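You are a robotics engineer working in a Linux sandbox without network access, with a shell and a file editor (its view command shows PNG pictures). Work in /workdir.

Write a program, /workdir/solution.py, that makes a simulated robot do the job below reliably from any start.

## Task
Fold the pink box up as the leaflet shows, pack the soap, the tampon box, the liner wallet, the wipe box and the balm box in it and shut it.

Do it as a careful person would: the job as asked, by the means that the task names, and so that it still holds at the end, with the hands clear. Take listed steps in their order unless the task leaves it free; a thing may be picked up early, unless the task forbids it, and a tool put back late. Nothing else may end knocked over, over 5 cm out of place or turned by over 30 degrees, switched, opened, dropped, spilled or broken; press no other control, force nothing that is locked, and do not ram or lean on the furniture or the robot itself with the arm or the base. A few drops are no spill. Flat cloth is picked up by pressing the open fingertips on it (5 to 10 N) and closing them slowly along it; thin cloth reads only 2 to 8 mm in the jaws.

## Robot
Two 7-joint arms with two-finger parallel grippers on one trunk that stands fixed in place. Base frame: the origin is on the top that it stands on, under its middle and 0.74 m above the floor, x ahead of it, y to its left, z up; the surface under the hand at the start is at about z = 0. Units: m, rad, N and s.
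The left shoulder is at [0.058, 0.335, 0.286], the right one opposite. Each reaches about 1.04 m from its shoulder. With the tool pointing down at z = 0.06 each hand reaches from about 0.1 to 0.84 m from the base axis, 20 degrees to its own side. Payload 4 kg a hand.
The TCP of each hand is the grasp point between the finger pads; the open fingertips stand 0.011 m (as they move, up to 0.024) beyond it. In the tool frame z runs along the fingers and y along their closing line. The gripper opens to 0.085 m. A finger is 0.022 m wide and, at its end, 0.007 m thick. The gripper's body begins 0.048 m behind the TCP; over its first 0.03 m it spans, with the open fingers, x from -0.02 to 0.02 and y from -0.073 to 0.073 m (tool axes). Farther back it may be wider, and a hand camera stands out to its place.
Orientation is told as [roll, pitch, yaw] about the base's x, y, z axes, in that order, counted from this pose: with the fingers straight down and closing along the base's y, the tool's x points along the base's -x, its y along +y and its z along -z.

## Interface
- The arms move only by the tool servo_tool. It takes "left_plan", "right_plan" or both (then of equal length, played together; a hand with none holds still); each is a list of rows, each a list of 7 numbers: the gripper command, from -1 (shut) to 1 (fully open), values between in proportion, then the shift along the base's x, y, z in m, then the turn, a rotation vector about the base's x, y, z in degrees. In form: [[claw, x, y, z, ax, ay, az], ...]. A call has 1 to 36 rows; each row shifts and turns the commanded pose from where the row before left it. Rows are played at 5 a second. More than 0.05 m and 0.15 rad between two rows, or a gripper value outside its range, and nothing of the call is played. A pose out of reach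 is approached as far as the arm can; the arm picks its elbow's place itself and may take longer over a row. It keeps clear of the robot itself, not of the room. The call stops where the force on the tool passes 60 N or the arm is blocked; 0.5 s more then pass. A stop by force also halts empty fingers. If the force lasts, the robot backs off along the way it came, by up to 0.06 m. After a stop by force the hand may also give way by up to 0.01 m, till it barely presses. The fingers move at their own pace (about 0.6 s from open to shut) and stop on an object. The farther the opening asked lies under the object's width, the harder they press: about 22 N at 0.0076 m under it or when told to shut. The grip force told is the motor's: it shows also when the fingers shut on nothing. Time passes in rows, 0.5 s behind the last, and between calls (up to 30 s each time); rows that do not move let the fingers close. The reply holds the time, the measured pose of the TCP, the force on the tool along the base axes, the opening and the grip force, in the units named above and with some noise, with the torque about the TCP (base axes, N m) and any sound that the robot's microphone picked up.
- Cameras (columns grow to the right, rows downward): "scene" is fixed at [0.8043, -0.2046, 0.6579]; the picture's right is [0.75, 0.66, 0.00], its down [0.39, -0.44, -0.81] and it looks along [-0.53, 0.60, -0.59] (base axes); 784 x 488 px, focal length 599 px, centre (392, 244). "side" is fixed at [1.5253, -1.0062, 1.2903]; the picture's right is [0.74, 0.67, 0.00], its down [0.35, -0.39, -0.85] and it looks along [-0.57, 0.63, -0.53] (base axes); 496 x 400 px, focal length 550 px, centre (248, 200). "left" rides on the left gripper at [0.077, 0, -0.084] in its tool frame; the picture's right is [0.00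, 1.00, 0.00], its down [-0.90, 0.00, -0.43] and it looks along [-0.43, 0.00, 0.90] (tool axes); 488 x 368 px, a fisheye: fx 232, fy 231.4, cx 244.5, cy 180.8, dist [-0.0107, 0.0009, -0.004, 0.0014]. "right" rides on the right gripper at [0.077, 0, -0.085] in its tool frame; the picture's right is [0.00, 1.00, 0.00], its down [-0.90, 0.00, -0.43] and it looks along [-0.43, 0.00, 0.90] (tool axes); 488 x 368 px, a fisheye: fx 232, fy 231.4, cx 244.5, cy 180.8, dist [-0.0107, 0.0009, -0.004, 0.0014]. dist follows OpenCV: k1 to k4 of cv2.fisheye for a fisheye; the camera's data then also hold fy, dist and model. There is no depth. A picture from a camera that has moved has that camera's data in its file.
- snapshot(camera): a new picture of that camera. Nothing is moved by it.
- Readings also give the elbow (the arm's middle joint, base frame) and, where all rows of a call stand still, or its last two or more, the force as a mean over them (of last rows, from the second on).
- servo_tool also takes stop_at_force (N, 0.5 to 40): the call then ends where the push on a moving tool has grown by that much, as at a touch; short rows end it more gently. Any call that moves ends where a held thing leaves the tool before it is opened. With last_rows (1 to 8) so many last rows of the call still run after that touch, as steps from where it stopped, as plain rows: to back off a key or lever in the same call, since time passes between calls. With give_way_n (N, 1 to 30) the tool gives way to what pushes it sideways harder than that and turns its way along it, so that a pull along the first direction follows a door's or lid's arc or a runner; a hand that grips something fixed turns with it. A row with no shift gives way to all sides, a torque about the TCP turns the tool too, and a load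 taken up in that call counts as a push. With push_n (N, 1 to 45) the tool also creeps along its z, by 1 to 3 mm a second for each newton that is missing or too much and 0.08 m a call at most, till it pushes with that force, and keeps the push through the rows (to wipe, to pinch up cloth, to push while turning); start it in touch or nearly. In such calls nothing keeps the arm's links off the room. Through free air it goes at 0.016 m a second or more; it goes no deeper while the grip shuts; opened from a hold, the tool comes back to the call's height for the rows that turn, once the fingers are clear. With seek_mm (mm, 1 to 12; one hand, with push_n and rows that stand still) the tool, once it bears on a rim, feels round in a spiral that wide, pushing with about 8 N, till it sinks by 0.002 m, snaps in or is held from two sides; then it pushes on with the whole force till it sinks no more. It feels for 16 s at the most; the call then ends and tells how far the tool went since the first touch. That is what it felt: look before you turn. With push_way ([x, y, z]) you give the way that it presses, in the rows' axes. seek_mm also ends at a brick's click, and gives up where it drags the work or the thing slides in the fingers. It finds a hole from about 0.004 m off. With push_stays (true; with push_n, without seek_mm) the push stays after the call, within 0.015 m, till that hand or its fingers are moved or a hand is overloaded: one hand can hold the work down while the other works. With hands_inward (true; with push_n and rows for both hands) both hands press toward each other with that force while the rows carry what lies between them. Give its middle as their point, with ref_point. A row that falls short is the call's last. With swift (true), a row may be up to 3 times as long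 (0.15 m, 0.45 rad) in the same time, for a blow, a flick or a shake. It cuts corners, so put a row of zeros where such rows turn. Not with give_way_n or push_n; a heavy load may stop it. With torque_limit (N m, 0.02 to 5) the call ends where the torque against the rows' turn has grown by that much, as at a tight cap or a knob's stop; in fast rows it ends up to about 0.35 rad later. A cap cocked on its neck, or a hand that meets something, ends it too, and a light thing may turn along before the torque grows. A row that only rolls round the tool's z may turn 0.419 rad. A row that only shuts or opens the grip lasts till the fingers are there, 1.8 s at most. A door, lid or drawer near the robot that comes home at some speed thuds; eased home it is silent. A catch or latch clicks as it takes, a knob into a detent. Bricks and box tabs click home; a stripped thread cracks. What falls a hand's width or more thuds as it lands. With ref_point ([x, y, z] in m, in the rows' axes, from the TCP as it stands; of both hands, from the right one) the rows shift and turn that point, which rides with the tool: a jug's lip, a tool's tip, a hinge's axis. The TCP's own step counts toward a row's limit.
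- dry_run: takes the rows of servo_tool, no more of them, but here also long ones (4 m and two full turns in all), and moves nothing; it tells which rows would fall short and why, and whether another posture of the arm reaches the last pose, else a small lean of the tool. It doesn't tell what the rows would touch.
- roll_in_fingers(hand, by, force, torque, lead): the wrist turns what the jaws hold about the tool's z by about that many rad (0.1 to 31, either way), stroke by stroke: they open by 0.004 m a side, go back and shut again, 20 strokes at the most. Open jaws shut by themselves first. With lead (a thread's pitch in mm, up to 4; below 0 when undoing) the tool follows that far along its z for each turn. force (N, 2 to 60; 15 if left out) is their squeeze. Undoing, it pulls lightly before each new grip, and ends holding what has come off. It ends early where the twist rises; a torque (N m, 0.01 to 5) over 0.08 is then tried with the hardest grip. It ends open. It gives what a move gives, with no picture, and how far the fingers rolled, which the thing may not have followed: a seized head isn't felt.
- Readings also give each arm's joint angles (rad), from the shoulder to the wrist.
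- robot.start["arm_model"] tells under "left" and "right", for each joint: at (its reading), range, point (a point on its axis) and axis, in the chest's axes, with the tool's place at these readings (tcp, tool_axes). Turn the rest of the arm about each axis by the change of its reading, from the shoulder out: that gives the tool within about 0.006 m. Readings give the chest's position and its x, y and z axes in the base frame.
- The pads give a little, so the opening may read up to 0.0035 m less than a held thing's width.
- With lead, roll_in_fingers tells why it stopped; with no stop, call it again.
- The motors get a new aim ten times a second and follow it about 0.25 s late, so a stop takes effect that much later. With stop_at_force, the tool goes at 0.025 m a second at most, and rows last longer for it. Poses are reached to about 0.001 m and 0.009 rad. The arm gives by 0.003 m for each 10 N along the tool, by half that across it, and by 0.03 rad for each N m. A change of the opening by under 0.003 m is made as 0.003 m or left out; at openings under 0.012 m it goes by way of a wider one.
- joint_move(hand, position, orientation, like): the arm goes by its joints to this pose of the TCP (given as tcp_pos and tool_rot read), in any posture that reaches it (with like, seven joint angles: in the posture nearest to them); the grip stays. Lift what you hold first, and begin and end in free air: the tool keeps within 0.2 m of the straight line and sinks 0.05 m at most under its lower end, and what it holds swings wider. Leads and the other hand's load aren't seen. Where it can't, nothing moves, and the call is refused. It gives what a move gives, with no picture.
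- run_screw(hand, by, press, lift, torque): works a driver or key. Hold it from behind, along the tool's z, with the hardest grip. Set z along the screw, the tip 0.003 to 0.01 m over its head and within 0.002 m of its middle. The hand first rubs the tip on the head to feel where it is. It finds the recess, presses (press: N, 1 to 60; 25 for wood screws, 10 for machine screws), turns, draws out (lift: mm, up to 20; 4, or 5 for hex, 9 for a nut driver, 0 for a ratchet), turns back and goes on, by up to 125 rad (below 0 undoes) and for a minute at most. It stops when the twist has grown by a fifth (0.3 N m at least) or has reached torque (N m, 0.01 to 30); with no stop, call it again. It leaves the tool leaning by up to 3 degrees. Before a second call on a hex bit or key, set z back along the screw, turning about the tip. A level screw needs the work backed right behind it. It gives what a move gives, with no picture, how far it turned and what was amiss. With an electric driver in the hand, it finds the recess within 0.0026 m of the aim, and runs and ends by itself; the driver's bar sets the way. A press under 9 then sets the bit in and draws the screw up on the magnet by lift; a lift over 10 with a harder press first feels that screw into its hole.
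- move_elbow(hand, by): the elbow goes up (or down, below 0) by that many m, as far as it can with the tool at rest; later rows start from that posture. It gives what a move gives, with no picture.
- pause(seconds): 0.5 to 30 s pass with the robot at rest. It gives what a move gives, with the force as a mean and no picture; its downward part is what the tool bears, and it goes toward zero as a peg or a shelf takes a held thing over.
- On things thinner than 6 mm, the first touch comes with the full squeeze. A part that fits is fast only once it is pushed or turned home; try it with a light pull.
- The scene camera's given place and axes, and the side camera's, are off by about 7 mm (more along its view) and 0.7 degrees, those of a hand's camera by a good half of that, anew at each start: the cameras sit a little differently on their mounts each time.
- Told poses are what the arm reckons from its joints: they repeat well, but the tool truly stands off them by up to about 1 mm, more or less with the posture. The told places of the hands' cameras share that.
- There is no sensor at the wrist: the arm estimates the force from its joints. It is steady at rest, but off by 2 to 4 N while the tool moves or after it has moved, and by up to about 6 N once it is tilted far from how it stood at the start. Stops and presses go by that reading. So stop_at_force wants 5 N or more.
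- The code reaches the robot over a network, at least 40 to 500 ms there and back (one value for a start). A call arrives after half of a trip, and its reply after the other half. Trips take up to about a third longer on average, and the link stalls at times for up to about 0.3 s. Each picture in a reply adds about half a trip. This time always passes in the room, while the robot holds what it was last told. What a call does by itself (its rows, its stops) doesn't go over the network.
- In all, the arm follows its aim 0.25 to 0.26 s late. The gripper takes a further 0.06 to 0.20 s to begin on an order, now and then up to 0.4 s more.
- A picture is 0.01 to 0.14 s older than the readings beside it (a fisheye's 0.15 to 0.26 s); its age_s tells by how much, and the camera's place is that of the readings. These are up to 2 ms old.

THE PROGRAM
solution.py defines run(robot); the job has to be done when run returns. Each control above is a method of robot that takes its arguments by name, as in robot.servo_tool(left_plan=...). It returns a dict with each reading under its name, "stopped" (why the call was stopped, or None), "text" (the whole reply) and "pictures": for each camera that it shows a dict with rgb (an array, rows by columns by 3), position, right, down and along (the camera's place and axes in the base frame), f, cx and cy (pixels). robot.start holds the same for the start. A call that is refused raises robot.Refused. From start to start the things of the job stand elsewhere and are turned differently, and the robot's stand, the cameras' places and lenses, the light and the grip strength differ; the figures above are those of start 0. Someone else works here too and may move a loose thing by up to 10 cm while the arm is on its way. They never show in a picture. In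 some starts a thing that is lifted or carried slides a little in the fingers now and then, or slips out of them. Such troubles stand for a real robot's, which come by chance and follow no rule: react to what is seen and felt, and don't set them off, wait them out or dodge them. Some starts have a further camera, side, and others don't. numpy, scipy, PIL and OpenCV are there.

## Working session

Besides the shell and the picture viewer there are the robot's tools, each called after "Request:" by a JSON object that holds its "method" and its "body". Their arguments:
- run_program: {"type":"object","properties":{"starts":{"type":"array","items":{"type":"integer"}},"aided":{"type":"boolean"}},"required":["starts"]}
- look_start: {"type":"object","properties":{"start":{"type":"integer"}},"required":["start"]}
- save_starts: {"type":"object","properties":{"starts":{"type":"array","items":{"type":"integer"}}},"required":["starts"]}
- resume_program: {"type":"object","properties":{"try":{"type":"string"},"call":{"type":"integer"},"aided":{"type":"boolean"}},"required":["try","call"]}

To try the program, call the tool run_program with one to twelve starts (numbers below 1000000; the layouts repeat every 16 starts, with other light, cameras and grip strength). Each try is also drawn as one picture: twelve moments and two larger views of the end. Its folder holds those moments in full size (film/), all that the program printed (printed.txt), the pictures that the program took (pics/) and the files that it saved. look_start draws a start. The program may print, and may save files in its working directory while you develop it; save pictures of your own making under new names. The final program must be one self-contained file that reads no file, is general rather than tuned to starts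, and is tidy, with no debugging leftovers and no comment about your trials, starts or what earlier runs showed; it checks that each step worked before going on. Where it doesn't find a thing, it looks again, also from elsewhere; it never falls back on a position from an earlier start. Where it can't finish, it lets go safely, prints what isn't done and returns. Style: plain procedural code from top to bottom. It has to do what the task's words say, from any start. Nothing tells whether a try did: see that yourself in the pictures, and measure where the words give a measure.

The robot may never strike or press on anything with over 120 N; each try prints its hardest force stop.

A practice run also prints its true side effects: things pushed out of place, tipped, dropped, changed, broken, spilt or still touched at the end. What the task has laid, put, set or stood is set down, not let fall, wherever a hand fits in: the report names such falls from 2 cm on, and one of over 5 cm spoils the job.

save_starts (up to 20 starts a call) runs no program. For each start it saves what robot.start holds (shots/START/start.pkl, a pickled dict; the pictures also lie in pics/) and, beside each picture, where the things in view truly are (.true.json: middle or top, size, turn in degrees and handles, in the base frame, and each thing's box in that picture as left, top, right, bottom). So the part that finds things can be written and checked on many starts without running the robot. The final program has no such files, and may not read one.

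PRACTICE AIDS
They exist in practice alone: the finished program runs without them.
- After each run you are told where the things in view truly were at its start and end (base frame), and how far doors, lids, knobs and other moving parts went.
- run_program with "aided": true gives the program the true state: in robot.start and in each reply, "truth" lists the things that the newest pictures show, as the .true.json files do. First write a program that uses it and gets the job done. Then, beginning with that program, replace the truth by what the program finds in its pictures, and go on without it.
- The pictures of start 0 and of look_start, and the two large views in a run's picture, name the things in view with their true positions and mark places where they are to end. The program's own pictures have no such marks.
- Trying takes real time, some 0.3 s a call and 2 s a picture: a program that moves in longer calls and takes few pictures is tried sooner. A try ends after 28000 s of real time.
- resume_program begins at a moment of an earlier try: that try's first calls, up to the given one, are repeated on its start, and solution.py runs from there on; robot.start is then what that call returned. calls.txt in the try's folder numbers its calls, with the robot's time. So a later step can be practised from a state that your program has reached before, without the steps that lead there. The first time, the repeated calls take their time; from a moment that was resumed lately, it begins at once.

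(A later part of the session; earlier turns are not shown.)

```bash
cd /workdir; wc -l src/*.py; cat src/a_base.py
```

```text
  288 src/a_base.py
  332 src/b_vision.py
  353 src/c_things.py
  526 src/d_carton.py
   44 src/e_main.py
 1543 total
"""Fold the letterbox carton, pack the five things in it and shut it.

Lengths are in mm and angles in degrees.

The box frame has its origin under the middle of the carton's floor, with Y
toward the lid. While the carton is worked on, its lid points at the robot, so
that X points to the robot's left.

A hand's pose is [x, y, z, heading, lean x, lean y, opening] in the base frame:
the place of the fingertips, the direction in which the hand's camera stands
out, the direction and angle by which the wrist leans, and the jaws' opening.

A hand is LEFT (1) or RIGHT (-1). Moves in the box frame are written for the
left hand, and are mirrored for the right one.
"""
import re
from contextlib import suppress

import cv2
import numpy as np
from scipy import ndimage
from scipy.spatial.transform import Rotation

LEFT, RIGHT = 1, -1
HANDS = (LEFT, RIGHT)
NAME = {LEFT: "left", RIGHT: "right"}
TOOL_DOWN = np.diag([-1.0, 1.0, -1.0])
UP = np.array([0, 0, 1.0, 0, 0, 0, 0])
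OPEN = 85
HALF_FINGER = 11
OUTWARD, FRONT = 0, -90  # headings in the box frame

# Length, width across the jaws and height, in the order of packing.
SIZE = {"soap": (66, 42, 22), "tampon box": (50, 56, 26),
        "liner wallet": (70, 50, 18), "wipe box": (66, 44, 20),
        "balm box": (66, 22, 22)}

# Hue, leeway of the hue and least saturation, against the grey of the table.
COLOUR = {"box": (0, 20, 0.18), "soap": (-100, 17, 0.22),
          "tampon box": (178, 13, 0.24), "liner wallet": (64, 20, 0.15),
          "wipe box": (144, 19, 0.14), "balm box": (-44, 16, 0.3)}

# What is known and what has been ordered; filled in by wake_up().
state = {}


# ---------------------------------------------------------------- geometry

def sin(angle):
    return np.sin(np.radians(angle))


def cos(angle):
    return np.cos(np.radians(angle))


def wrap(angle, period=360):
    return (angle + period / 2) % period - period / 2


def bearing(vector):
    return np.degrees(np.arctan2(vector[1], vector[0]))


def toward(angle):
    return np.array([cos(angle), sin(angle)])


def rotation(x, y, z):
    """Matrix of a rotation vector."""
    return cv2.Rodrigues(np.radians([x, y, z]))[0]


def turned(point, angle, about=(0, 0)):
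    """A point of a plane, or an array of them, turned about another."""
    return (np.asarray(point) - about) @ rotation(0, 0, angle)[:2, :2].T + about


def frame_yaw():
    """The box frame's yaw; a carton that lies the wrong way round counts as turned."""
    return 90 + wrap(state["box"]["yaw"] - 90, 180)


def place_of(body):
    return np.array([body["x"], body["y"]])


def to_base(point):
    return turned(point, frame_yaw()) + place_of(state["box"])


def to_box(point):
    return turned(point - place_of(state["box"]), -frame_yaw())


# ------------------------------------------------------------------ motion

def tool_axes(heading, lean_x, lean_y):
    return rotation(-lean_y, lean_x, 0) @ rotation(0, 0, heading + 180) @ TOOL_DOWN


def heading_and_lean(axes):
    up = -axes[:, 2]
    lean = toward(bearing(up)) * bearing((up[2], np.hypot(up[0], up[1])))
    return bearing(rotation(lean[1], -lean[0], 0) @ axes[:, 0]), lean


def tip_length(opening):
    """How far the fingertips stand beyond the TCP."""
    return np.sqrt(57.5 ** 2 - (opening / 2 - 5.6) ** 2) - 33.1


def tcp_of(pose):
    axes = tool_axes(*pose[3:6])
    return pose[:3] - axes[:, 2] * tip_length(pose[6]), axes


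def reading(hand, name):
    return np.array(state["reply"][NAME[hand] + "_" + name])


def gap(hand):
    """The measured opening of the jaws."""
    return 1000 * float(reading(hand, "grip_width"))


def push_on(hand):
    return np.linalg.norm(reading(hand, "ft_force"))


def measured(hand):
    axes = Rotation.from_euler("xyz", reading(hand, "tool_rot")).as_matrix() @ TOOL_DOWN
    return 1000 * reading(hand, "tcp_pos"), axes


def adopt_measured(hand, opening):
    """Take the hand's measured pose as the one from which the next rows start."""
    place, axes = measured(hand)
    heading, lean = heading_and_lean(axes)
    wound = (bearing(place - state["shoulder"][hand])
             - hand * np.degrees(reading(hand, "joint angles")[6]))
    state["aim"][hand] = place, axes
    state["pose"][hand] = np.r_[place + axes[:, 2] * tip_length(opening),
                                wound + wrap(heading - wound), lean, opening]


def wrist_of(hand, target):
    """Where the wrist is at a pose, seen from the shoulder."""
    return target[:3] - 330 * tool_axes(*target[3:6])[:, 2] - state["shoulder"][hand]


def in_reach(hand, target):
    wrist = wrist_of(hand, target)
    return 262 < np.linalg.norm(wrist) < 700 and abs(target[3] - bearing(wrist)) < 150


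def first_in_reach(hand, targets):
    return next((target for target in targets if in_reach(hand, target)), targets[0])


def pose(hand, point, heading=OUTWARD, out=0, back=0, opening=0, edge=0):
    """The pose with the fingertips at a point of the box frame.

    The wrist leans outward by `out` and toward the lid by `back`. With `edge`,
    the point is at the fingers' edge under the camera (1) or the far one (-1).
    """
    tip = point - edge * HALF_FINGER * tool_axes(heading, out, back)[:, 0]
    yaw = frame_yaw()
    return np.r_[to_base((hand * tip[0], tip[1])), tip[2],
                 yaw - 90 + hand * (heading + 90), turned((hand * out, back), yaw), opening]


def here(hand, z=None, opening=None):
    """The hand's last pose, at another height or with another opening."""
    now = state["pose"][hand].copy()
    now[2] = now[2] if z is None else z
    now[6] = now[6] if opening is None else opening
    return now


def drawn_back(target, by):
    """The pose that lies so far back along the fingers."""
    return target - np.r_[by * tool_axes(*target[3:6])[:, 2], 0, 0, 0, 0]


def move(hand, path, other=None, speed=220):
    """Queue a pose or a list of poses for a hand, and likewise for the other hand."""
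    paths = {h: np.atleast_2d(np.array(here(h) if p is None else p, float))
             for h, p in ((hand, path), (-hand, other))}
    for i in range(max(len(p) for p in paths.values())):
        start = np.array([here(h) for h in HANDS])
        end = np.array([paths[h][min(i, len(paths[h]) - 1)] for h in HANDS])
        step = end - start
        shift = np.linalg.norm(step[:, :3], axis=1)
        turn = abs(step[:, 3]) + np.linalg.norm(step[:, 4:6], axis=1)
        jaws = abs(step[:, 6])
        rows = int(np.ceil(max(1, *(5 * shift / speed), *(turn / 8.4),
                               *((shift + 0.45 * turn + 0.3 * jaws) / 49),
                               *(jaws / 2 / min(speed / 5, 15))) - 1e-6))
        state["queue"] += [start + step * (k + 1) / rows for k in range(rows)]
        state["pose"] = dict(zip(HANDS, end))


def move_both(path_of, speed=220):
    """Queue a move that the two hands make as mirror images."""
    move(LEFT, path_of(LEFT), path_of(RIGHT), speed)


def rows_for(hand, poses):
    rows = []
    for target in poses:
        (place, axes), (new_place, new_axes) = state["aim"][hand], tcp_of(target)
        shift = np.round(new_place - place, 1)
        turn = np.round(np.degrees(Rotation.from_matrix(new_axes @ axes.T).as_rotvec()), 1)
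        state["aim"][hand] = place + shift, rotation(*turn) @ axes
        rows.append(np.r_[np.clip(2 * target[6] / OPEN - 1, -1, 1), shift / 1000, turn].tolist())
    return rows


def note(reply):
    state["reply"] = {**state["reply"], **reply}
    state["heard"] += str(reply.get("heard") or "")
    return reply


def play(carrying=False):
    """Play the queued moves; False if they were cut short.

    Card that springs off the fingers is told as a lost load, so that stop
    counts only while something is being carried.
    """
    queue, state["queue"] = state["queue"], []
    while queue:
        plans = {NAME[h] + "_plan": rows_for(h, [row[i] for row in queue[:36]])
                 for i, h in enumerate(HANDS)}
        reply = note(state["robot"].servo_tool(**plans))
        stop = reply["stopped"] or ""
        if not stop and "hand out of reach" not in reply["text"]:
            queue = queue[36:]
            continue
        row = re.search(r"row (\d+)", stop)
        done = max(0, min(int(row.group(1)) - 2 if row else 35, len(queue) - 1))
        end = dict(state["pose"])
        for h, last in zip(HANDS, queue[done]):
            adopt_measured(h, last[6])
        if carrying or "left the tool" not in stop:
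            return False
        move(LEFT, *queue[done])
        queue, state["queue"], state["pose"] = state["queue"] + queue[done + 1:], [], end
    return True


def wait(seconds):
    note(state["robot"].pause(seconds=seconds))


def rise(z):
    """Queue a move of both hands straight up to at least that height."""
    move_both(lambda h: here(h, z=max(z, here(h)[2])))


def press(hand, target, force):
    """Press down at a pose with about that force; False if nothing bears the hand there."""
    depth = force / 5
    for _ in range(3):
        move(hand, target - depth * UP, speed=50)
        if not play():
            return False
        missing = force - reading(hand, "ft_force")[2]
        if missing < 4 or missing > force - 4:
            break
        depth += missing / 2.5
    return missing < force / 3


def settle():
    """With both hands free, raise an elbow that has swung aside, and trim the hands' aims."""
    if max(push_on(hand) for hand in HANDS) > 8:
        return
    for hand in HANDS:
        across = toward(bearing(wrist_of(hand, here(hand))) + 90)
        if abs((1000 * reading(hand, "elbow") - state["shoulder"][hand])[:2] @ across) > 130:
            with suppress(state["robot"].Refused):
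                note(state["robot"].move_elbow(hand=NAME[hand], by=0.2))
        place, axes = measured(hand)
        state["aim"][hand] = (place + state["aim"][hand][0]) / 2, axes
```

```bash
cd /workdir; cat src/e_main.py; cat dev/build.py; cat dev/fine.py
```

```text
# ----------------------------------------------------------------- the job

STEPS = [("finding the box and the things", find_everything),
         ("clearing the work area", clear_work_area),
         ("folding the sides", fold_sides),
         ("folding the ears", fold_ears),
         ("folding the front wall", fold_front),
         ("folding the back wall and the flap", fold_back),
         ("folding the wings", fold_wings),
         ("packing the things", pack_things),
         ("shutting the lid", shut_lid)]


def wake_up(robot):
    start = robot.start
    state.clear()
    state.update(robot=robot, reply=start, heard="", queue=[], aim={}, pose={}, shoulder={})
    for hand in HANDS:
        shoulder = np.array(start["arm_model"][NAME[hand]]["point"][1])
        state["shoulder"][hand] = 1000 * (shoulder + start["chest position"])
        adopt_measured(hand, min(OPEN, gap(hand)))


def let_go():
    """Open the fingers where they are, and take the hands back and up."""
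    play()
    move_both(lambda h: [here(h, opening=min(OPEN, gap(h) + 20 * (gap(h) > 1)))] * 3)
    move_both(lambda h: drawn_back(here(h), 50 * (here(h)[2] < 60)), speed=100)
    rise(160)
    play()


def run(robot):
    wake_up(robot)
    for number, (_, step) in enumerate(STEPS):
        try:
            step()
        except (RuntimeError, robot.Refused) as trouble:
            let_go()
            print("Stopped: %s." % trouble)
            print("Not done: %s." % ", ".join(title for title, _ in STEPS[number:]))
            return
    let_go()
    print("The box is folded, packed and shut.")
#!/usr/bin/env python3
# build.py [dbg] [end=N] [from=TRY:STAGE] [extra.py]
import sys,glob,pickle
s=''.join(open(f).read() for f in sorted(glob.glob('/workdir/src/*.py')))
o=dict(a.split('=') for a in sys.argv[1:] if '=' in a)
if len(sys.argv)>1: s+=open('/workdir/dev/dbg.py').read()
if 'end' in o: s+='_END=%s\n'%o['end']
if 'from' in o:
    t,k=o['from'].split(':'); d=glob.glob('/workdir/runs/'+t+'*')[0]; b=open(d+'/stage%s.pkl'%k,'rb').read(); s+='_FROM=%s\n_RES=%r\n'%(k,b); print(d,'call',pickle.loads(b)[0])
for a in sys.argv[1:]:
    if a.endswith('.py'): s+=open(a).read()
compile(s,'s','exec'); open('/workdir/solution.py','w').write(s)
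_move=move
def move(hand,path,other=None,speed=220):
    if _sys._getframe(1).f_code.co_name not in _FINE: return _move(hand,path,other,speed)
    P=np.atleast_2d(np.array(path,float))
    if other is None and speed<=170:
        for i,p in enumerate(P):
            _move(hand,p,None,speed)
            if i==len(P)-1 or abs(P[i+1]-p).max()>0: play()
    else: _move(hand,path,other,speed); play()
_FINE=('tuck_lid',)
```

```bash
cd /workdir; cat src/d_carton.py
```

```text
# -------------------------------------------------------------- the carton

# How far ahead of the robot the box's middle lies: with the inner wall's edge
# past the table's edge, with the front wall on the table, and with the lid in reach.
X_ROLL, X_PRESS, X_LID = 385, 372, 400
TOE, HEEL = (-75.5, 0), (74, 1.5)  # the floor's front and back edge, as (Y, Z)


def behind_panel(angle, radius):
    """A point on the outer face of a raised panel, as (distance from its crease, height)."""
    return (radius * cos(angle) + 1.5 * sin(angle),
            max(0.3, 1.5 + radius * sin(angle) - 1.5 * cos(angle)))


def lift_panel(hand, finger, length):
    """Queue the raising of a panel that lies flat on the table.

    finger(d, z) is the pose with the fingers' edge at d from the crease. They
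    press on the panel's edge and take it up by friction. It springs back, but
    stays high enough for them to get under it and push it upright.
    """
    press = 12
    move(hand, [finger(length + 6, -1), finger(length - press, -1)],
         [here(-hand), here(-hand) + finger(press / 4, 0) - finger(0, 0)], speed=50)
    move(hand, [finger(*((length - press + angle / 25) * toward(angle)))
                for angle in (5.5, 11, 17, 24.5, 33.5, 43, 52, 61)], speed=60)
    move(hand, [finger(length + 5, 0.8 * length), finger(length + 5, 2)], speed=150)
    move(hand, [finger(length - 7, 2)]
         + [finger((length - 5) * cos(angle), length * sin(angle) - 11)
            for angle in range(25, 86, 10)], speed=70)


def floor_hold(hand, x, y, out):
    """Shut fingers on the box's floor, the wrist leaning forward too if the reach needs it."""
    return first_in_reach(hand, [pose(hand, (x, y, 3), bearing((out, -forward)), out, -forward)
                                 for forward in range(0, 40, 3)])


def side_finger(hand, distance, z):
    return pose(hand, (111.5 + distance, 0, z), edge=-1)


def side_over(hand):
    return [side_finger(hand, *behind_panel(angle, 32)) for angle in (100, 115, 130, 140, 150)]


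def side_release(hand):
    path = [side_finger(hand, *behind_panel(*at)) for at in ((120, 36), (90, 38), (62, 44))]
    return path + [path[-1] + 40 * UP]


def side_of(hand):
    """The name of the side that lies toward a hand."""
    return "side", hand if sin(state["box"]["yaw"]) > 0 else -hand


def fold_side(hand):
    """Fold a side up and over, while the other hand holds the floor down."""
    side, length = side_of(hand), 45.3

    def finger(distance, z):
        return side_finger(hand, distance, z)

    for _ in range(4):
        hold = floor_hold(-hand, 25, 0, 12)
        move(hand, [finger(length + 6, 70), finger(length + 6, 8)], [hold + 70 * UP, hold + 5 * UP])
        if press(-hand, hold, 28):
            lift_panel(hand, finger, length)
            move(hand, side_over(hand), speed=70)
            move(hand, side_release(hand), [here(-hand)] * 3 + [hold + 75 * UP], speed=150)
            play()
        state["box"][side] = 70
        if look(hand, side)[0] > 50:
            return
    raise RuntimeError("a side did not come up")


def drag_box(hand, x, y, yaw):
    """Queue the move of a hand that grips the box, which brings the box to that place."""
    box, grip = state["box"], here(hand)
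    turn = wrap(yaw - box["yaw"] - 45) + 45  # a half turn swings the lid round by the left
    for part in np.linspace(0, 1, 2 + int(abs(turn) / 8))[1:]:
        place = turned(grip[:2], part * turn, place_of(box)) + part * ((x, y) - place_of(box))
        move(hand, np.r_[place, grip[2], grip[3] + part * turn, turned(grip[4:6], part * turn), 0],
             speed=110)
    box.update(x=x, y=y, yaw=yaw)


def box_is_at(x):
    box = state["box"]
    return abs(box["x"] - x) < 8 and abs(box["y"]) < 12 and abs(wrap(box["yaw"] - 90)) < 4


def holds_card(hand, thickness):
    return abs(gap(hand) - thickness) < 1.4 + thickness / 6


def bring_box():
    """Take the carton by its raised side to between the arms, with its lid toward the robot."""
    hand = RIGHT
    side = side_of(hand)
    for _ in range(4):
        box = state["box"]
        angle = np.clip(box[side], 55, 85)
        above, grip = (pose(hand, (111.5 + up * cos(angle), 20, 1.5 + up * sin(angle)), FRONT,
                            90 - angle, opening=40) for up in (75, 15))
        move(hand, above, (380, 470, 150, 90, 0, 0, 0) if hand == RIGHT else rest_pose(RIGHT))
        move(hand, grip, speed=120)
        move(hand, [here(hand, opening=0)] * 3, speed=60)
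        if play() and holds_card(hand, 3):
            turn = wrap(90 - box["yaw"], 180)
            drag_box(hand, X_ROLL, 0.6 * box["y"], box["yaw"] + 0.4 * turn)
            drag_box(hand, X_ROLL, 0, box["yaw"] + 0.6 * turn)
            drag_box(hand, X_ROLL, 0, 90)
            play()
        move(hand, [here(hand, opening=30)] * 2, speed=100)
        move(hand, drawn_back(here(hand), 60))
        flat = LEFT if side_of(RIGHT) == side else RIGHT
        look(flat, side)
        if box_is_at(X_ROLL):
            return flat
        hand = -flat
    raise RuntimeError("the box could not be brought between the arms")


def fold_sides():
    """Steps 1 and 2: both sides up, and held over till their creases have set."""
    look(RIGHT)
    fold_side(RIGHT)
    fold_side(bring_box())
    for _ in range(3):
        move_both(lambda h: [side_finger(h, 43, 85), side_finger(h, 40, 32)])
        move_both(lambda h: [side_finger(h, *behind_panel(a, 33)) for a in (60, 80)] + side_over(h),
                  speed=70)
        if play():
            wait(20)
            move_both(side_release, speed=100)
        state["box"].update({("side", s): 85 for s in HANDS})
        if min(look(LEFT, ("side", LEFT), ("side", RIGHT))) > 76:
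            return
    raise RuntimeError("the sides do not stay up")


def ear_path(hand, end):
    """Round an ear's crease and on against the side.

    The fingertips lead and slide toward the crease; otherwise they would draw
    the side inward and jam the ear on the card below it.
    """
    steps = ((30, 48, 5, 0), (11, 48, 7, 0), (-3, 44, 7, 3), (-12, 38, 6, 5), (-20, 29, 5, 7),
             (-25, 18, 3, 8), (-27, 7, 0, 8), (-27, -8, 0, 8), (-26, -22, 0, 6),
             (-21, -35, 0, 0), (-17.5, -35, 0, 0), (-17.5, -35, 0, 0))
    return [pose(hand, (111.5 + x, end * (70.8 + y), 8.5), out=out, back=end * trail)
            for x, y, out, trail in steps]


def sweep_ears(hand):
    """Sweep the two ears of a side in, and so far on that they stay in."""
    hold = floor_hold(-hand, 50, 0, 15)
    move(hand, ear_path(hand, 1)[0] + 60 * UP, [hold + 70 * UP, hold + 5 * UP])
    if not press(-hand, hold, 28):
        return
    for end in (1, -1):
        path = ear_path(hand, end)
        move(hand, [path[0] + 53 * UP, path[0]], speed=200)
        move(hand, path[1:], speed=70)
        move(hand, [pose(hand, (88, end * 34, 20)), pose(hand, (88, end * 30, 60))], speed=200)
    upright = [(140, 60), (140, 33)] + [(121, 33)] * 4 + [(140, 40), (140, 75)]
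    move(hand, [pose(hand, (x, 0, z)) for x, z in upright],
         [here(-hand)] * 7 + [hold + 75 * UP], speed=200)
    play()


def fold_ears():
    """Step 3: the four ears in."""
    for hand in HANDS:
        ears = ("front ear", hand), ("back ear", hand)
        for _ in range(3):
            sweep_ears(hand)
            state["box"].update(dict.fromkeys(ears, 89))
            if min(look(hand, ("side", hand), *ears)) > 65:
                break
        else:
            raise RuntimeError("the ears do not stay in")


def on_inner_wall(front, curl, radius):
    """(Y, Z) of a point on the inner wall, which is curled by `curl` from the front wall."""
    point = (45 * toward(front) + 7 * toward(front + min(0.8 * curl, 95))
             + radius * toward(front + curl) + 1.5 * toward(front + curl - 90))
    return np.array([-74 - point[0], 1.5 + point[1]])


def roll_front(raised):
    """Raise the front wall, roll it over the ears and pin the inner wall's edge on the floor.

    A wall that already stands half up is still curled, and is pushed near its top crease.
    """
    def finger(point, edge=1, back=0):
        return pose(RIGHT, (50, *point), FRONT, back=back, edge=-edge)

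    y, z = (-179, 8) if raised < 35 else (-135, 44)
    hold = floor_hold(LEFT, 65, 35, 15)
    move(RIGHT, [finger((y, 110)), finger((y, z))], [hold + 80 * UP, hold + 5 * UP])
    if not press(LEFT, hold, 32):
        return False
    if raised < 35:
        move(RIGHT, [finger((y, -12)), finger((-161.5, -12))], speed=50)
        for front, curl, under in ((2, 3, 8), (4, 6, 8), (9, 12, 7), (16, 18, 6), (26, 20, 5),
                                   (38, 20, 4), (50, 20, 3), (62, 20, 3)):
            move(RIGHT, finger(on_inner_wall(front, curl, 43.5) + (under, -12)), speed=60 + front)
        move(RIGHT, [finger(on_inner_wall(*at)) for at in ((76, 22, 31), (89, 28, 32))], speed=100)
        steps = [(89, 45, 32, 1, 5), (89, 60, 32, 1, 10), (89, 75, 32, 1, 15)]
    else:
        move(RIGHT, finger((-76, z)), speed=80)
        steps = [(90, 75, 0, 1, 0), (90, 82, 16, 1, 8)]
    for front, curl, radius, edge, back in steps + [
            (85, 90, 32, 1, 20), (85, 104, 32, 1, 26), (85, 118, 32, 1, 32), (87, 130, 34, 1, 32),
            (90, 150, 21, -1, 30), (90, 160, 28, -1, 25)]:
        move(RIGHT, finger(on_inner_wall(front, curl, radius), edge, back), speed=40)
    move(RIGHT, [finger((-52, 12), -1, 17), finger((-47, 6), -1, 9), finger((-46, -2), -1, 2)],
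         speed=40)
    return play()


def wall_jaws(hand, outer, opening, z=7):
    """Jaws across the front wall, with the outer pad at that Y."""
    return pose(hand, (58, outer + opening / 2, z), out=8, opening=opening)


def pinch_front(hand, leave=None):
    """Squeeze the inner wall against the front wall; the other hand leaves in between."""
    move(hand, [here(hand, z=max(65, here(hand)[2])), wall_jaws(hand, -90, 64, 65)])
    move(hand, wall_jaws(hand, -90, 64), speed=120)
    move(hand, [wall_jaws(hand, -77, 50)] + [wall_jaws(hand, -76, 33)] * 2, speed=60)
    if leave is not None:
        move(-hand, leave)
    move(hand, [wall_jaws(hand, -74, 20)] + [wall_jaws(hand, -70.5, 0)] * 4, speed=60)
    return play() and holds_card(hand, 9.5)


def lock_front(leave):
    """Squeeze the rolled wall shut and press on its top, which drives the tabs into their slots."""
    shut = pinch_front(LEFT, leave)
    if not shut and gap(LEFT) > 12:
        shut = pinch_front(RIGHT)
        move(RIGHT, [here(RIGHT, opening=36)] * 3 + [here(RIGHT, z=70, opening=36)])
    if shut:
        drag_box(LEFT, X_PRESS, 0, 90)
    move(LEFT, [here(LEFT, opening=36)] * 3, speed=60)
    rise(75)
    if shut:
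        move_both(lambda h: [pose(h, (60, -71, z), out=12) for z in (75, 53)])
        move_both(lambda h: pose(h, (60, -71, 40), out=12), speed=40)
    return play() and shut


def fold_front():
    """Steps 4 and 5: the front wall up, rolled over and locked.

    It is locked if it stays up and both tabs have clicked, or if it stays up
    when squeezed and pressed once more.
    """
    folded = dict.fromkeys(["front wall", "wall top", "inner wall"], 90)
    state["heard"], angle = "", 0
    for _ in range(5):
        away = [pose(RIGHT, (50, -28, 12), FRONT), pose(RIGHT, (60, -20, 70), FRONT, out=8)]
        stood = angle > 78
        shut = lock_front(None) if stood else roll_front(angle) and lock_front(away)
        state["box"].update(folded)
        angle = look(LEFT, *folded)[0]
        if shut and angle > 78 and (stood or state["heard"].count("click") > 1):
            state["box"].update({**folded, ("side", LEFT): 90, ("side", RIGHT): 90})
            return
    raise RuntimeError("the front wall did not lock")


def pitched(hand, point, pitch, out=0, opening=0):
    """Jaws across Y: the hand leans outward, and is then pitched toward the lid."""
    heading, lean = heading_and_lean(rotation(-pitch, 0, 0) @ tool_axes(0, out, 0))
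    return pose(hand, point, heading, *lean, opening=opening)


def tray_grip(tilt, opening=0, above=0):
    """The left hand on the front wall of the tray, tipped onto its toe (or heel, below 0)."""
    point = turned((-70.5, 12 + above), tilt, TOE if tilt > 0 else HEEL)
    return pitched(LEFT, (30, *point), -tilt, 10, opening)


def flap_grip(tilt, angle, radius=190, opening=0):
    """The right hand on the straight flap, with the back wall at that angle to the tray."""
    point = turned(HEEL, tilt, TOE) + radius * toward(tilt + angle)
    return pitched(RIGHT, (35, *point), np.clip(90 - tilt - angle, -12, 18), 0, opening)


def fold_back():
    """Step 6 and the flap of step 7. It ends with the right hand holding the lid down.

    The tray is tipped back to start the crease, and forward to offer the flap
    to the right hand. That raises the back wall, and lays the lid down again
    with the flap upright.
    """
    for _ in range(3):
        waiting = pose(RIGHT, (200, 0, 250), opening=80)
        move(LEFT, tray_grip(0, 30, 58), waiting)
        move(LEFT, [tray_grip(0, 30)] + [tray_grip(0)] * 4, speed=120)
        if play() and holds_card(LEFT, 9.5):
            drag_box(LEFT, X_LID, 0, 90)
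            move(LEFT, [tray_grip(tilt) - 2 * UP for tilt in range(-8, -49, -8)])
            move(LEFT, [tray_grip(tilt) for tilt in (*range(-40, 1, 8), *np.arange(7.5, 46, 7.5))])
            over = flap_grip(45, 15, 250, 80)
            beside = pose(RIGHT, (110, 80, 340), opening=80)
            move(RIGHT, [beside, over])
            move(RIGHT, [flap_grip(45, 15, opening=80)] + [flap_grip(45, 15)] * 3)
            if play() and holds_card(RIGHT, 3):
                break
            move(RIGHT, [here(RIGHT, opening=80), over, beside, waiting])
            move(LEFT, [tray_grip(tilt) for tilt in range(40, -1, -8)])
        move(LEFT, [here(LEFT, opening=30)] * 3)
        state["box"]["back wall"] = 13
        look(LEFT, "back wall", y=30)
    else:
        raise RuntimeError("the lid could not be taken by its flap")
    path = np.linspace((45, 15), (0, 93), 10)[1:]
    move(LEFT, [tray_grip(tilt) for tilt, _ in path], [flap_grip(*at, 191) for at in path])
    move(RIGHT, [flap_grip(0, angle, 191) for angle in (100, 108)])
    move(RIGHT, [pose(RIGHT, (35, 74 + 184 * cos(angle), 7.5 + 184 * sin(angle)))
                 for angle in range(90, -1, -10)])
    move(RIGHT, here(RIGHT) - 9 * UP, speed=40)
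    move(LEFT, [tray_grip(tilt) for tilt in (-8, -16, -22)] + [tray_grip(-22, 50)] * 3
         + [tray_grip(-22, 50, 60)], speed=150)
    if not (play() and holds_card(RIGHT, 3)):
        raise RuntimeError("the lid slipped from the fingers")
    state["box"].update({"floor": 17, "back wall": 0, "flap": 90})


def past_other_hand(hand):
    return pose(hand, (95, 120, 140), opening=40)


def look_at_wing(hand):
    """Look at the lid while the other hand holds it down; gives the wing's angle."""
    wing = "wing", hand
    state["box"].setdefault(wing, 0)
    for z in (150, 190):
        move(hand, [here(hand, z=max(75, here(hand)[2])), past_other_hand(hand),
                    pose(hand, (25, 65, z), opening=OPEN)])
        if locate(picture(hand), ("floor", "flap", wing)):
            return state["box"][wing]
    raise RuntimeError("the lid is not to be seen where it is held")


def fold_wing(hand):
    """Fold a wing right over onto the lid, from where it springs back to just past upright."""
    length = 36.8

    def finger(distance, z):
        return pose(hand, (107.1 + distance, 215, z + 1.2), back=-12, edge=-1)

    look_at_wing(hand)
    for _ in range(4):
        move(hand, [past_other_hand(hand), finger(length + 6, 75), finger(length + 6, 8)])
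        lift_panel(hand, finger, length)
        move(hand, [finger(*behind_panel(angle, 25)) for angle in (100, 115, 130, 145, 160)]
             + [finger(-25, 1)] * 8, speed=70)
        move(hand, [finger(*behind_panel(130, 28)), finger(*behind_panel(95, 30)), finger(8, 32)],
             speed=150)
        play()
        state["box"]["wing", hand] = 95
        if look_at_wing(hand) > 80:
            return
    raise RuntimeError("a wing of the lid did not come up")


def fold_wings():
    """The rest of step 7: each hand folds its wing while the other holds the lid down."""
    fold_wing(LEFT)
    hold = pose(LEFT, (55, 205, 3), out=6)
    move(LEFT, [past_other_hand(LEFT), hold + 75 * UP, hold + 7 * UP])
    if not press(LEFT, hold, 28):
        raise RuntimeError("the lid could not be held down")
    move(RIGHT, [here(RIGHT, z=8)] + [here(RIGHT, z=8, opening=40)] * 2)
    state["box"]["flap"] = 52
    fold_wing(RIGHT)
    move(LEFT, hold + 75 * UP, speed=80)


def on_lid(rise_angle, radius, off):
    """(Y, Z) of a point `off` the outer face of the lid, which stands open by rise_angle."""
    return np.array([74, 46.5]) + turned((-radius, 1.5 + off), -rise_angle)


def lid_finger(point, back=0):
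    return pose(RIGHT, (0, *point), FRONT, back=back, edge=1)


def lid_press(angle, radius, off=0):
    back = min(36, 0.8 * (90 - angle))
    return lid_finger(on_lid(angle, radius, off + 22 * max(0, sin(back - angle))), back)


def behind_lid(*angles):
    """The right fingers under the lid's far end, as it swings up about the floor's back edge."""
    return [lid_finger((74 + 184 * cos(angle), 184 * sin(angle) - 26 + angle / 8))
            for angle in angles]


def front_finger(y, z, forward=8):
    return pose(LEFT, (0, y, z), FRONT, back=-forward, edge=-1)


def centre_box():
    """Draw the box by its front wall to where that wall stands on the table."""
    def jaws(z, opening):
        return pitched(LEFT, (55, -70.5, z), 0, 10, opening)

    move(LEFT, [jaws(130, 28), jaws(60, 28)])
    move(LEFT, [jaws(14, 28)] + [jaws(14, 0)] * 4, speed=120)
    if play() and holds_card(LEFT, 9.5):
        drag_box(LEFT, X_PRESS, 0, 90)
    move(LEFT, [here(LEFT)] * 2 + [here(LEFT, opening=28)] * 3 + [here(LEFT, z=70, opening=28)])


def lid_path(rise_angle):
    """The right hand's way of pushing the lid up and over.

    The back wall has to be upright before the lid comes down, or the wings
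    land on the ears. So a lid whose crease is already bent is pushed at its foot.
    """
    if rise_angle < 36:
        return [lid_press(38, 124)] * 2
    if state["box"]["lid"] > 30:
        points = [turned(on_lid(40, 18, -1), -angle, HEEL) for angle in (55, 35, 18, 0)]
        points.append(on_lid(39, 60, -1))
        return [lid_finger(point, 28) for point in points] + [lid_press(36, 110, -1)]
    if rise_angle > 140:
        path = [lid_finger((284, 2)), lid_finger((264, 4))] + behind_lid(*range(20, 91, 10))
    else:
        path = behind_lid(*np.linspace(min(160 - rise_angle, 70), 90, 6))
    return path + [lid_press(angle, 124, -1) for angle in (80, 70, 60, 50, 38)]


def swing_lid(rise_angle):
    """The left hand presses on the front wall, while the right one brings the lid over."""
    path = lid_path(rise_angle)
    hold, before = (pose(LEFT, (15, *point), FRONT, 6, -28, edge=1)
                    for point in ((-81, 45), (-100, 60)))
    move(LEFT, [pose(LEFT, (150, -100, 90), -40), before],
         [here(RIGHT, z=max(150, path[0][2] + 100)),
          path[0] + (0, -170, 110, 0, 0, 0, 0), path[0] + 110 * UP, path[0]])
    if rise_angle >= 36:
        move(LEFT, hold + 8 * UP)
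        if not press(LEFT, hold - 3 * UP, 20):
            move(LEFT, [hold + 8 * UP, before], path[0] + 110 * UP)
            return False
    move(RIGHT, path[1:] + path[-1:], speed=150)
    move(LEFT, [here(LEFT, z=max(here(LEFT)[2], hold[2] + 4)), before, front_finger(-108, 64)])
    return play()


def tuck_lid():
    """Bring the lid down, while the left hand bends its flap in and guides it behind the wall."""
    move(RIGHT, [lid_press(28, 118, -1), lid_press(26, 90, -1)] + [lid_press(20, 90, -1)] * 2,
         front_finger(-104, 72))
    move(LEFT, [front_finger(-90, 72), front_finger(-74, 64)], speed=50)
    for y, z, angle in ((-47, 60, 20), (-47, 57, 10), (-57, 58, 7), (-80, 62, 3)):
        move(LEFT, [front_finger(y, z, 14)] * 2, lid_press(angle, 90, -1), speed=40)
    move(LEFT, front_finger(-130, 70, 14))


def press_lid():
    move(RIGHT, [lid_press(2, 112, -1)] + [lid_press(-2, 112, -1)] * 3, speed=60)
    play()


def leave_lid():
    """Take the hands away so that a lid which has not caught opens gently."""
    move(RIGHT, [lid_press(45, 90, 5), lid_press(90, 90, 30)] + behind_lid(45),
         [front_finger(-130, 70, 14), pose(LEFT, (90, -130, 80), -40)])


def things_show(views):
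    """Whether any of the packed things is to be seen in the box."""
    shut = faces_of({**state["box"], "back wall": 90, "lid": 90, "flap": 90})
    return sum(np.count_nonzero(view["masks"][name] * draw(view, shut)[0])
               for view in views for name in SIZE) > 400


def lid_rise():
    """By what angle the lid stands open, as the two hands see it from the sides."""
    lid_up = (14, 2, 52), (35, 2, 52), (50, 15, 52), (52, 52, 52), (65, 65, 52), (76, 76, 52)
    lid_down = (82, 82, 60), (86, 86, 85), (89, 91, 90)
    for attempt in range(3):
        move_both(lambda h: [pose(h, (200, min(110, to_box(here(h)[:2])[1]), 130), -45),
                             pose(h, (205, 20, 115 + 30 * attempt), out=25, opening=OPEN)])
        views = [picture(hand) for hand in HANDS]
        for _ in range(3):
            guesses = [{"x": state["box"]["x"] + by, "back wall": back, "lid": lid, "flap": flap}
                       for back, lid, flap in (lid_up if things_show(views) else lid_down)
                       for by in range(-45, 91, 15)]
            state["box"] = fit(views, best_of(views, state["box"], guesses),
                               {**PLACE, "back wall": 5, "lid": 5})
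        if state["box"]["match"] > 0.85:
            return 180 - state["box"]["back wall"] - state["box"]["lid"]
    raise RuntimeError("the box is not to be seen in the shape that it should have")


def shut_lid():
    """Step 8: the lid shut, with its wings and flap inside the walls."""
    for _ in range(9):
        angle = lid_rise()
        if angle < 4:
            return
        if angle < 14:
            move(RIGHT, [lid_press(20, 90, 40), lid_press(angle + 2, 90)])
            press_lid()
            move(RIGHT, here(RIGHT, z=130), speed=120)
        elif angle > 64 and not box_is_at(X_PRESS):
            centre_box()
        elif swing_lid(angle):
            tuck_lid()
            press_lid()
            leave_lid()
    raise RuntimeError("the lid does not stay shut")
```

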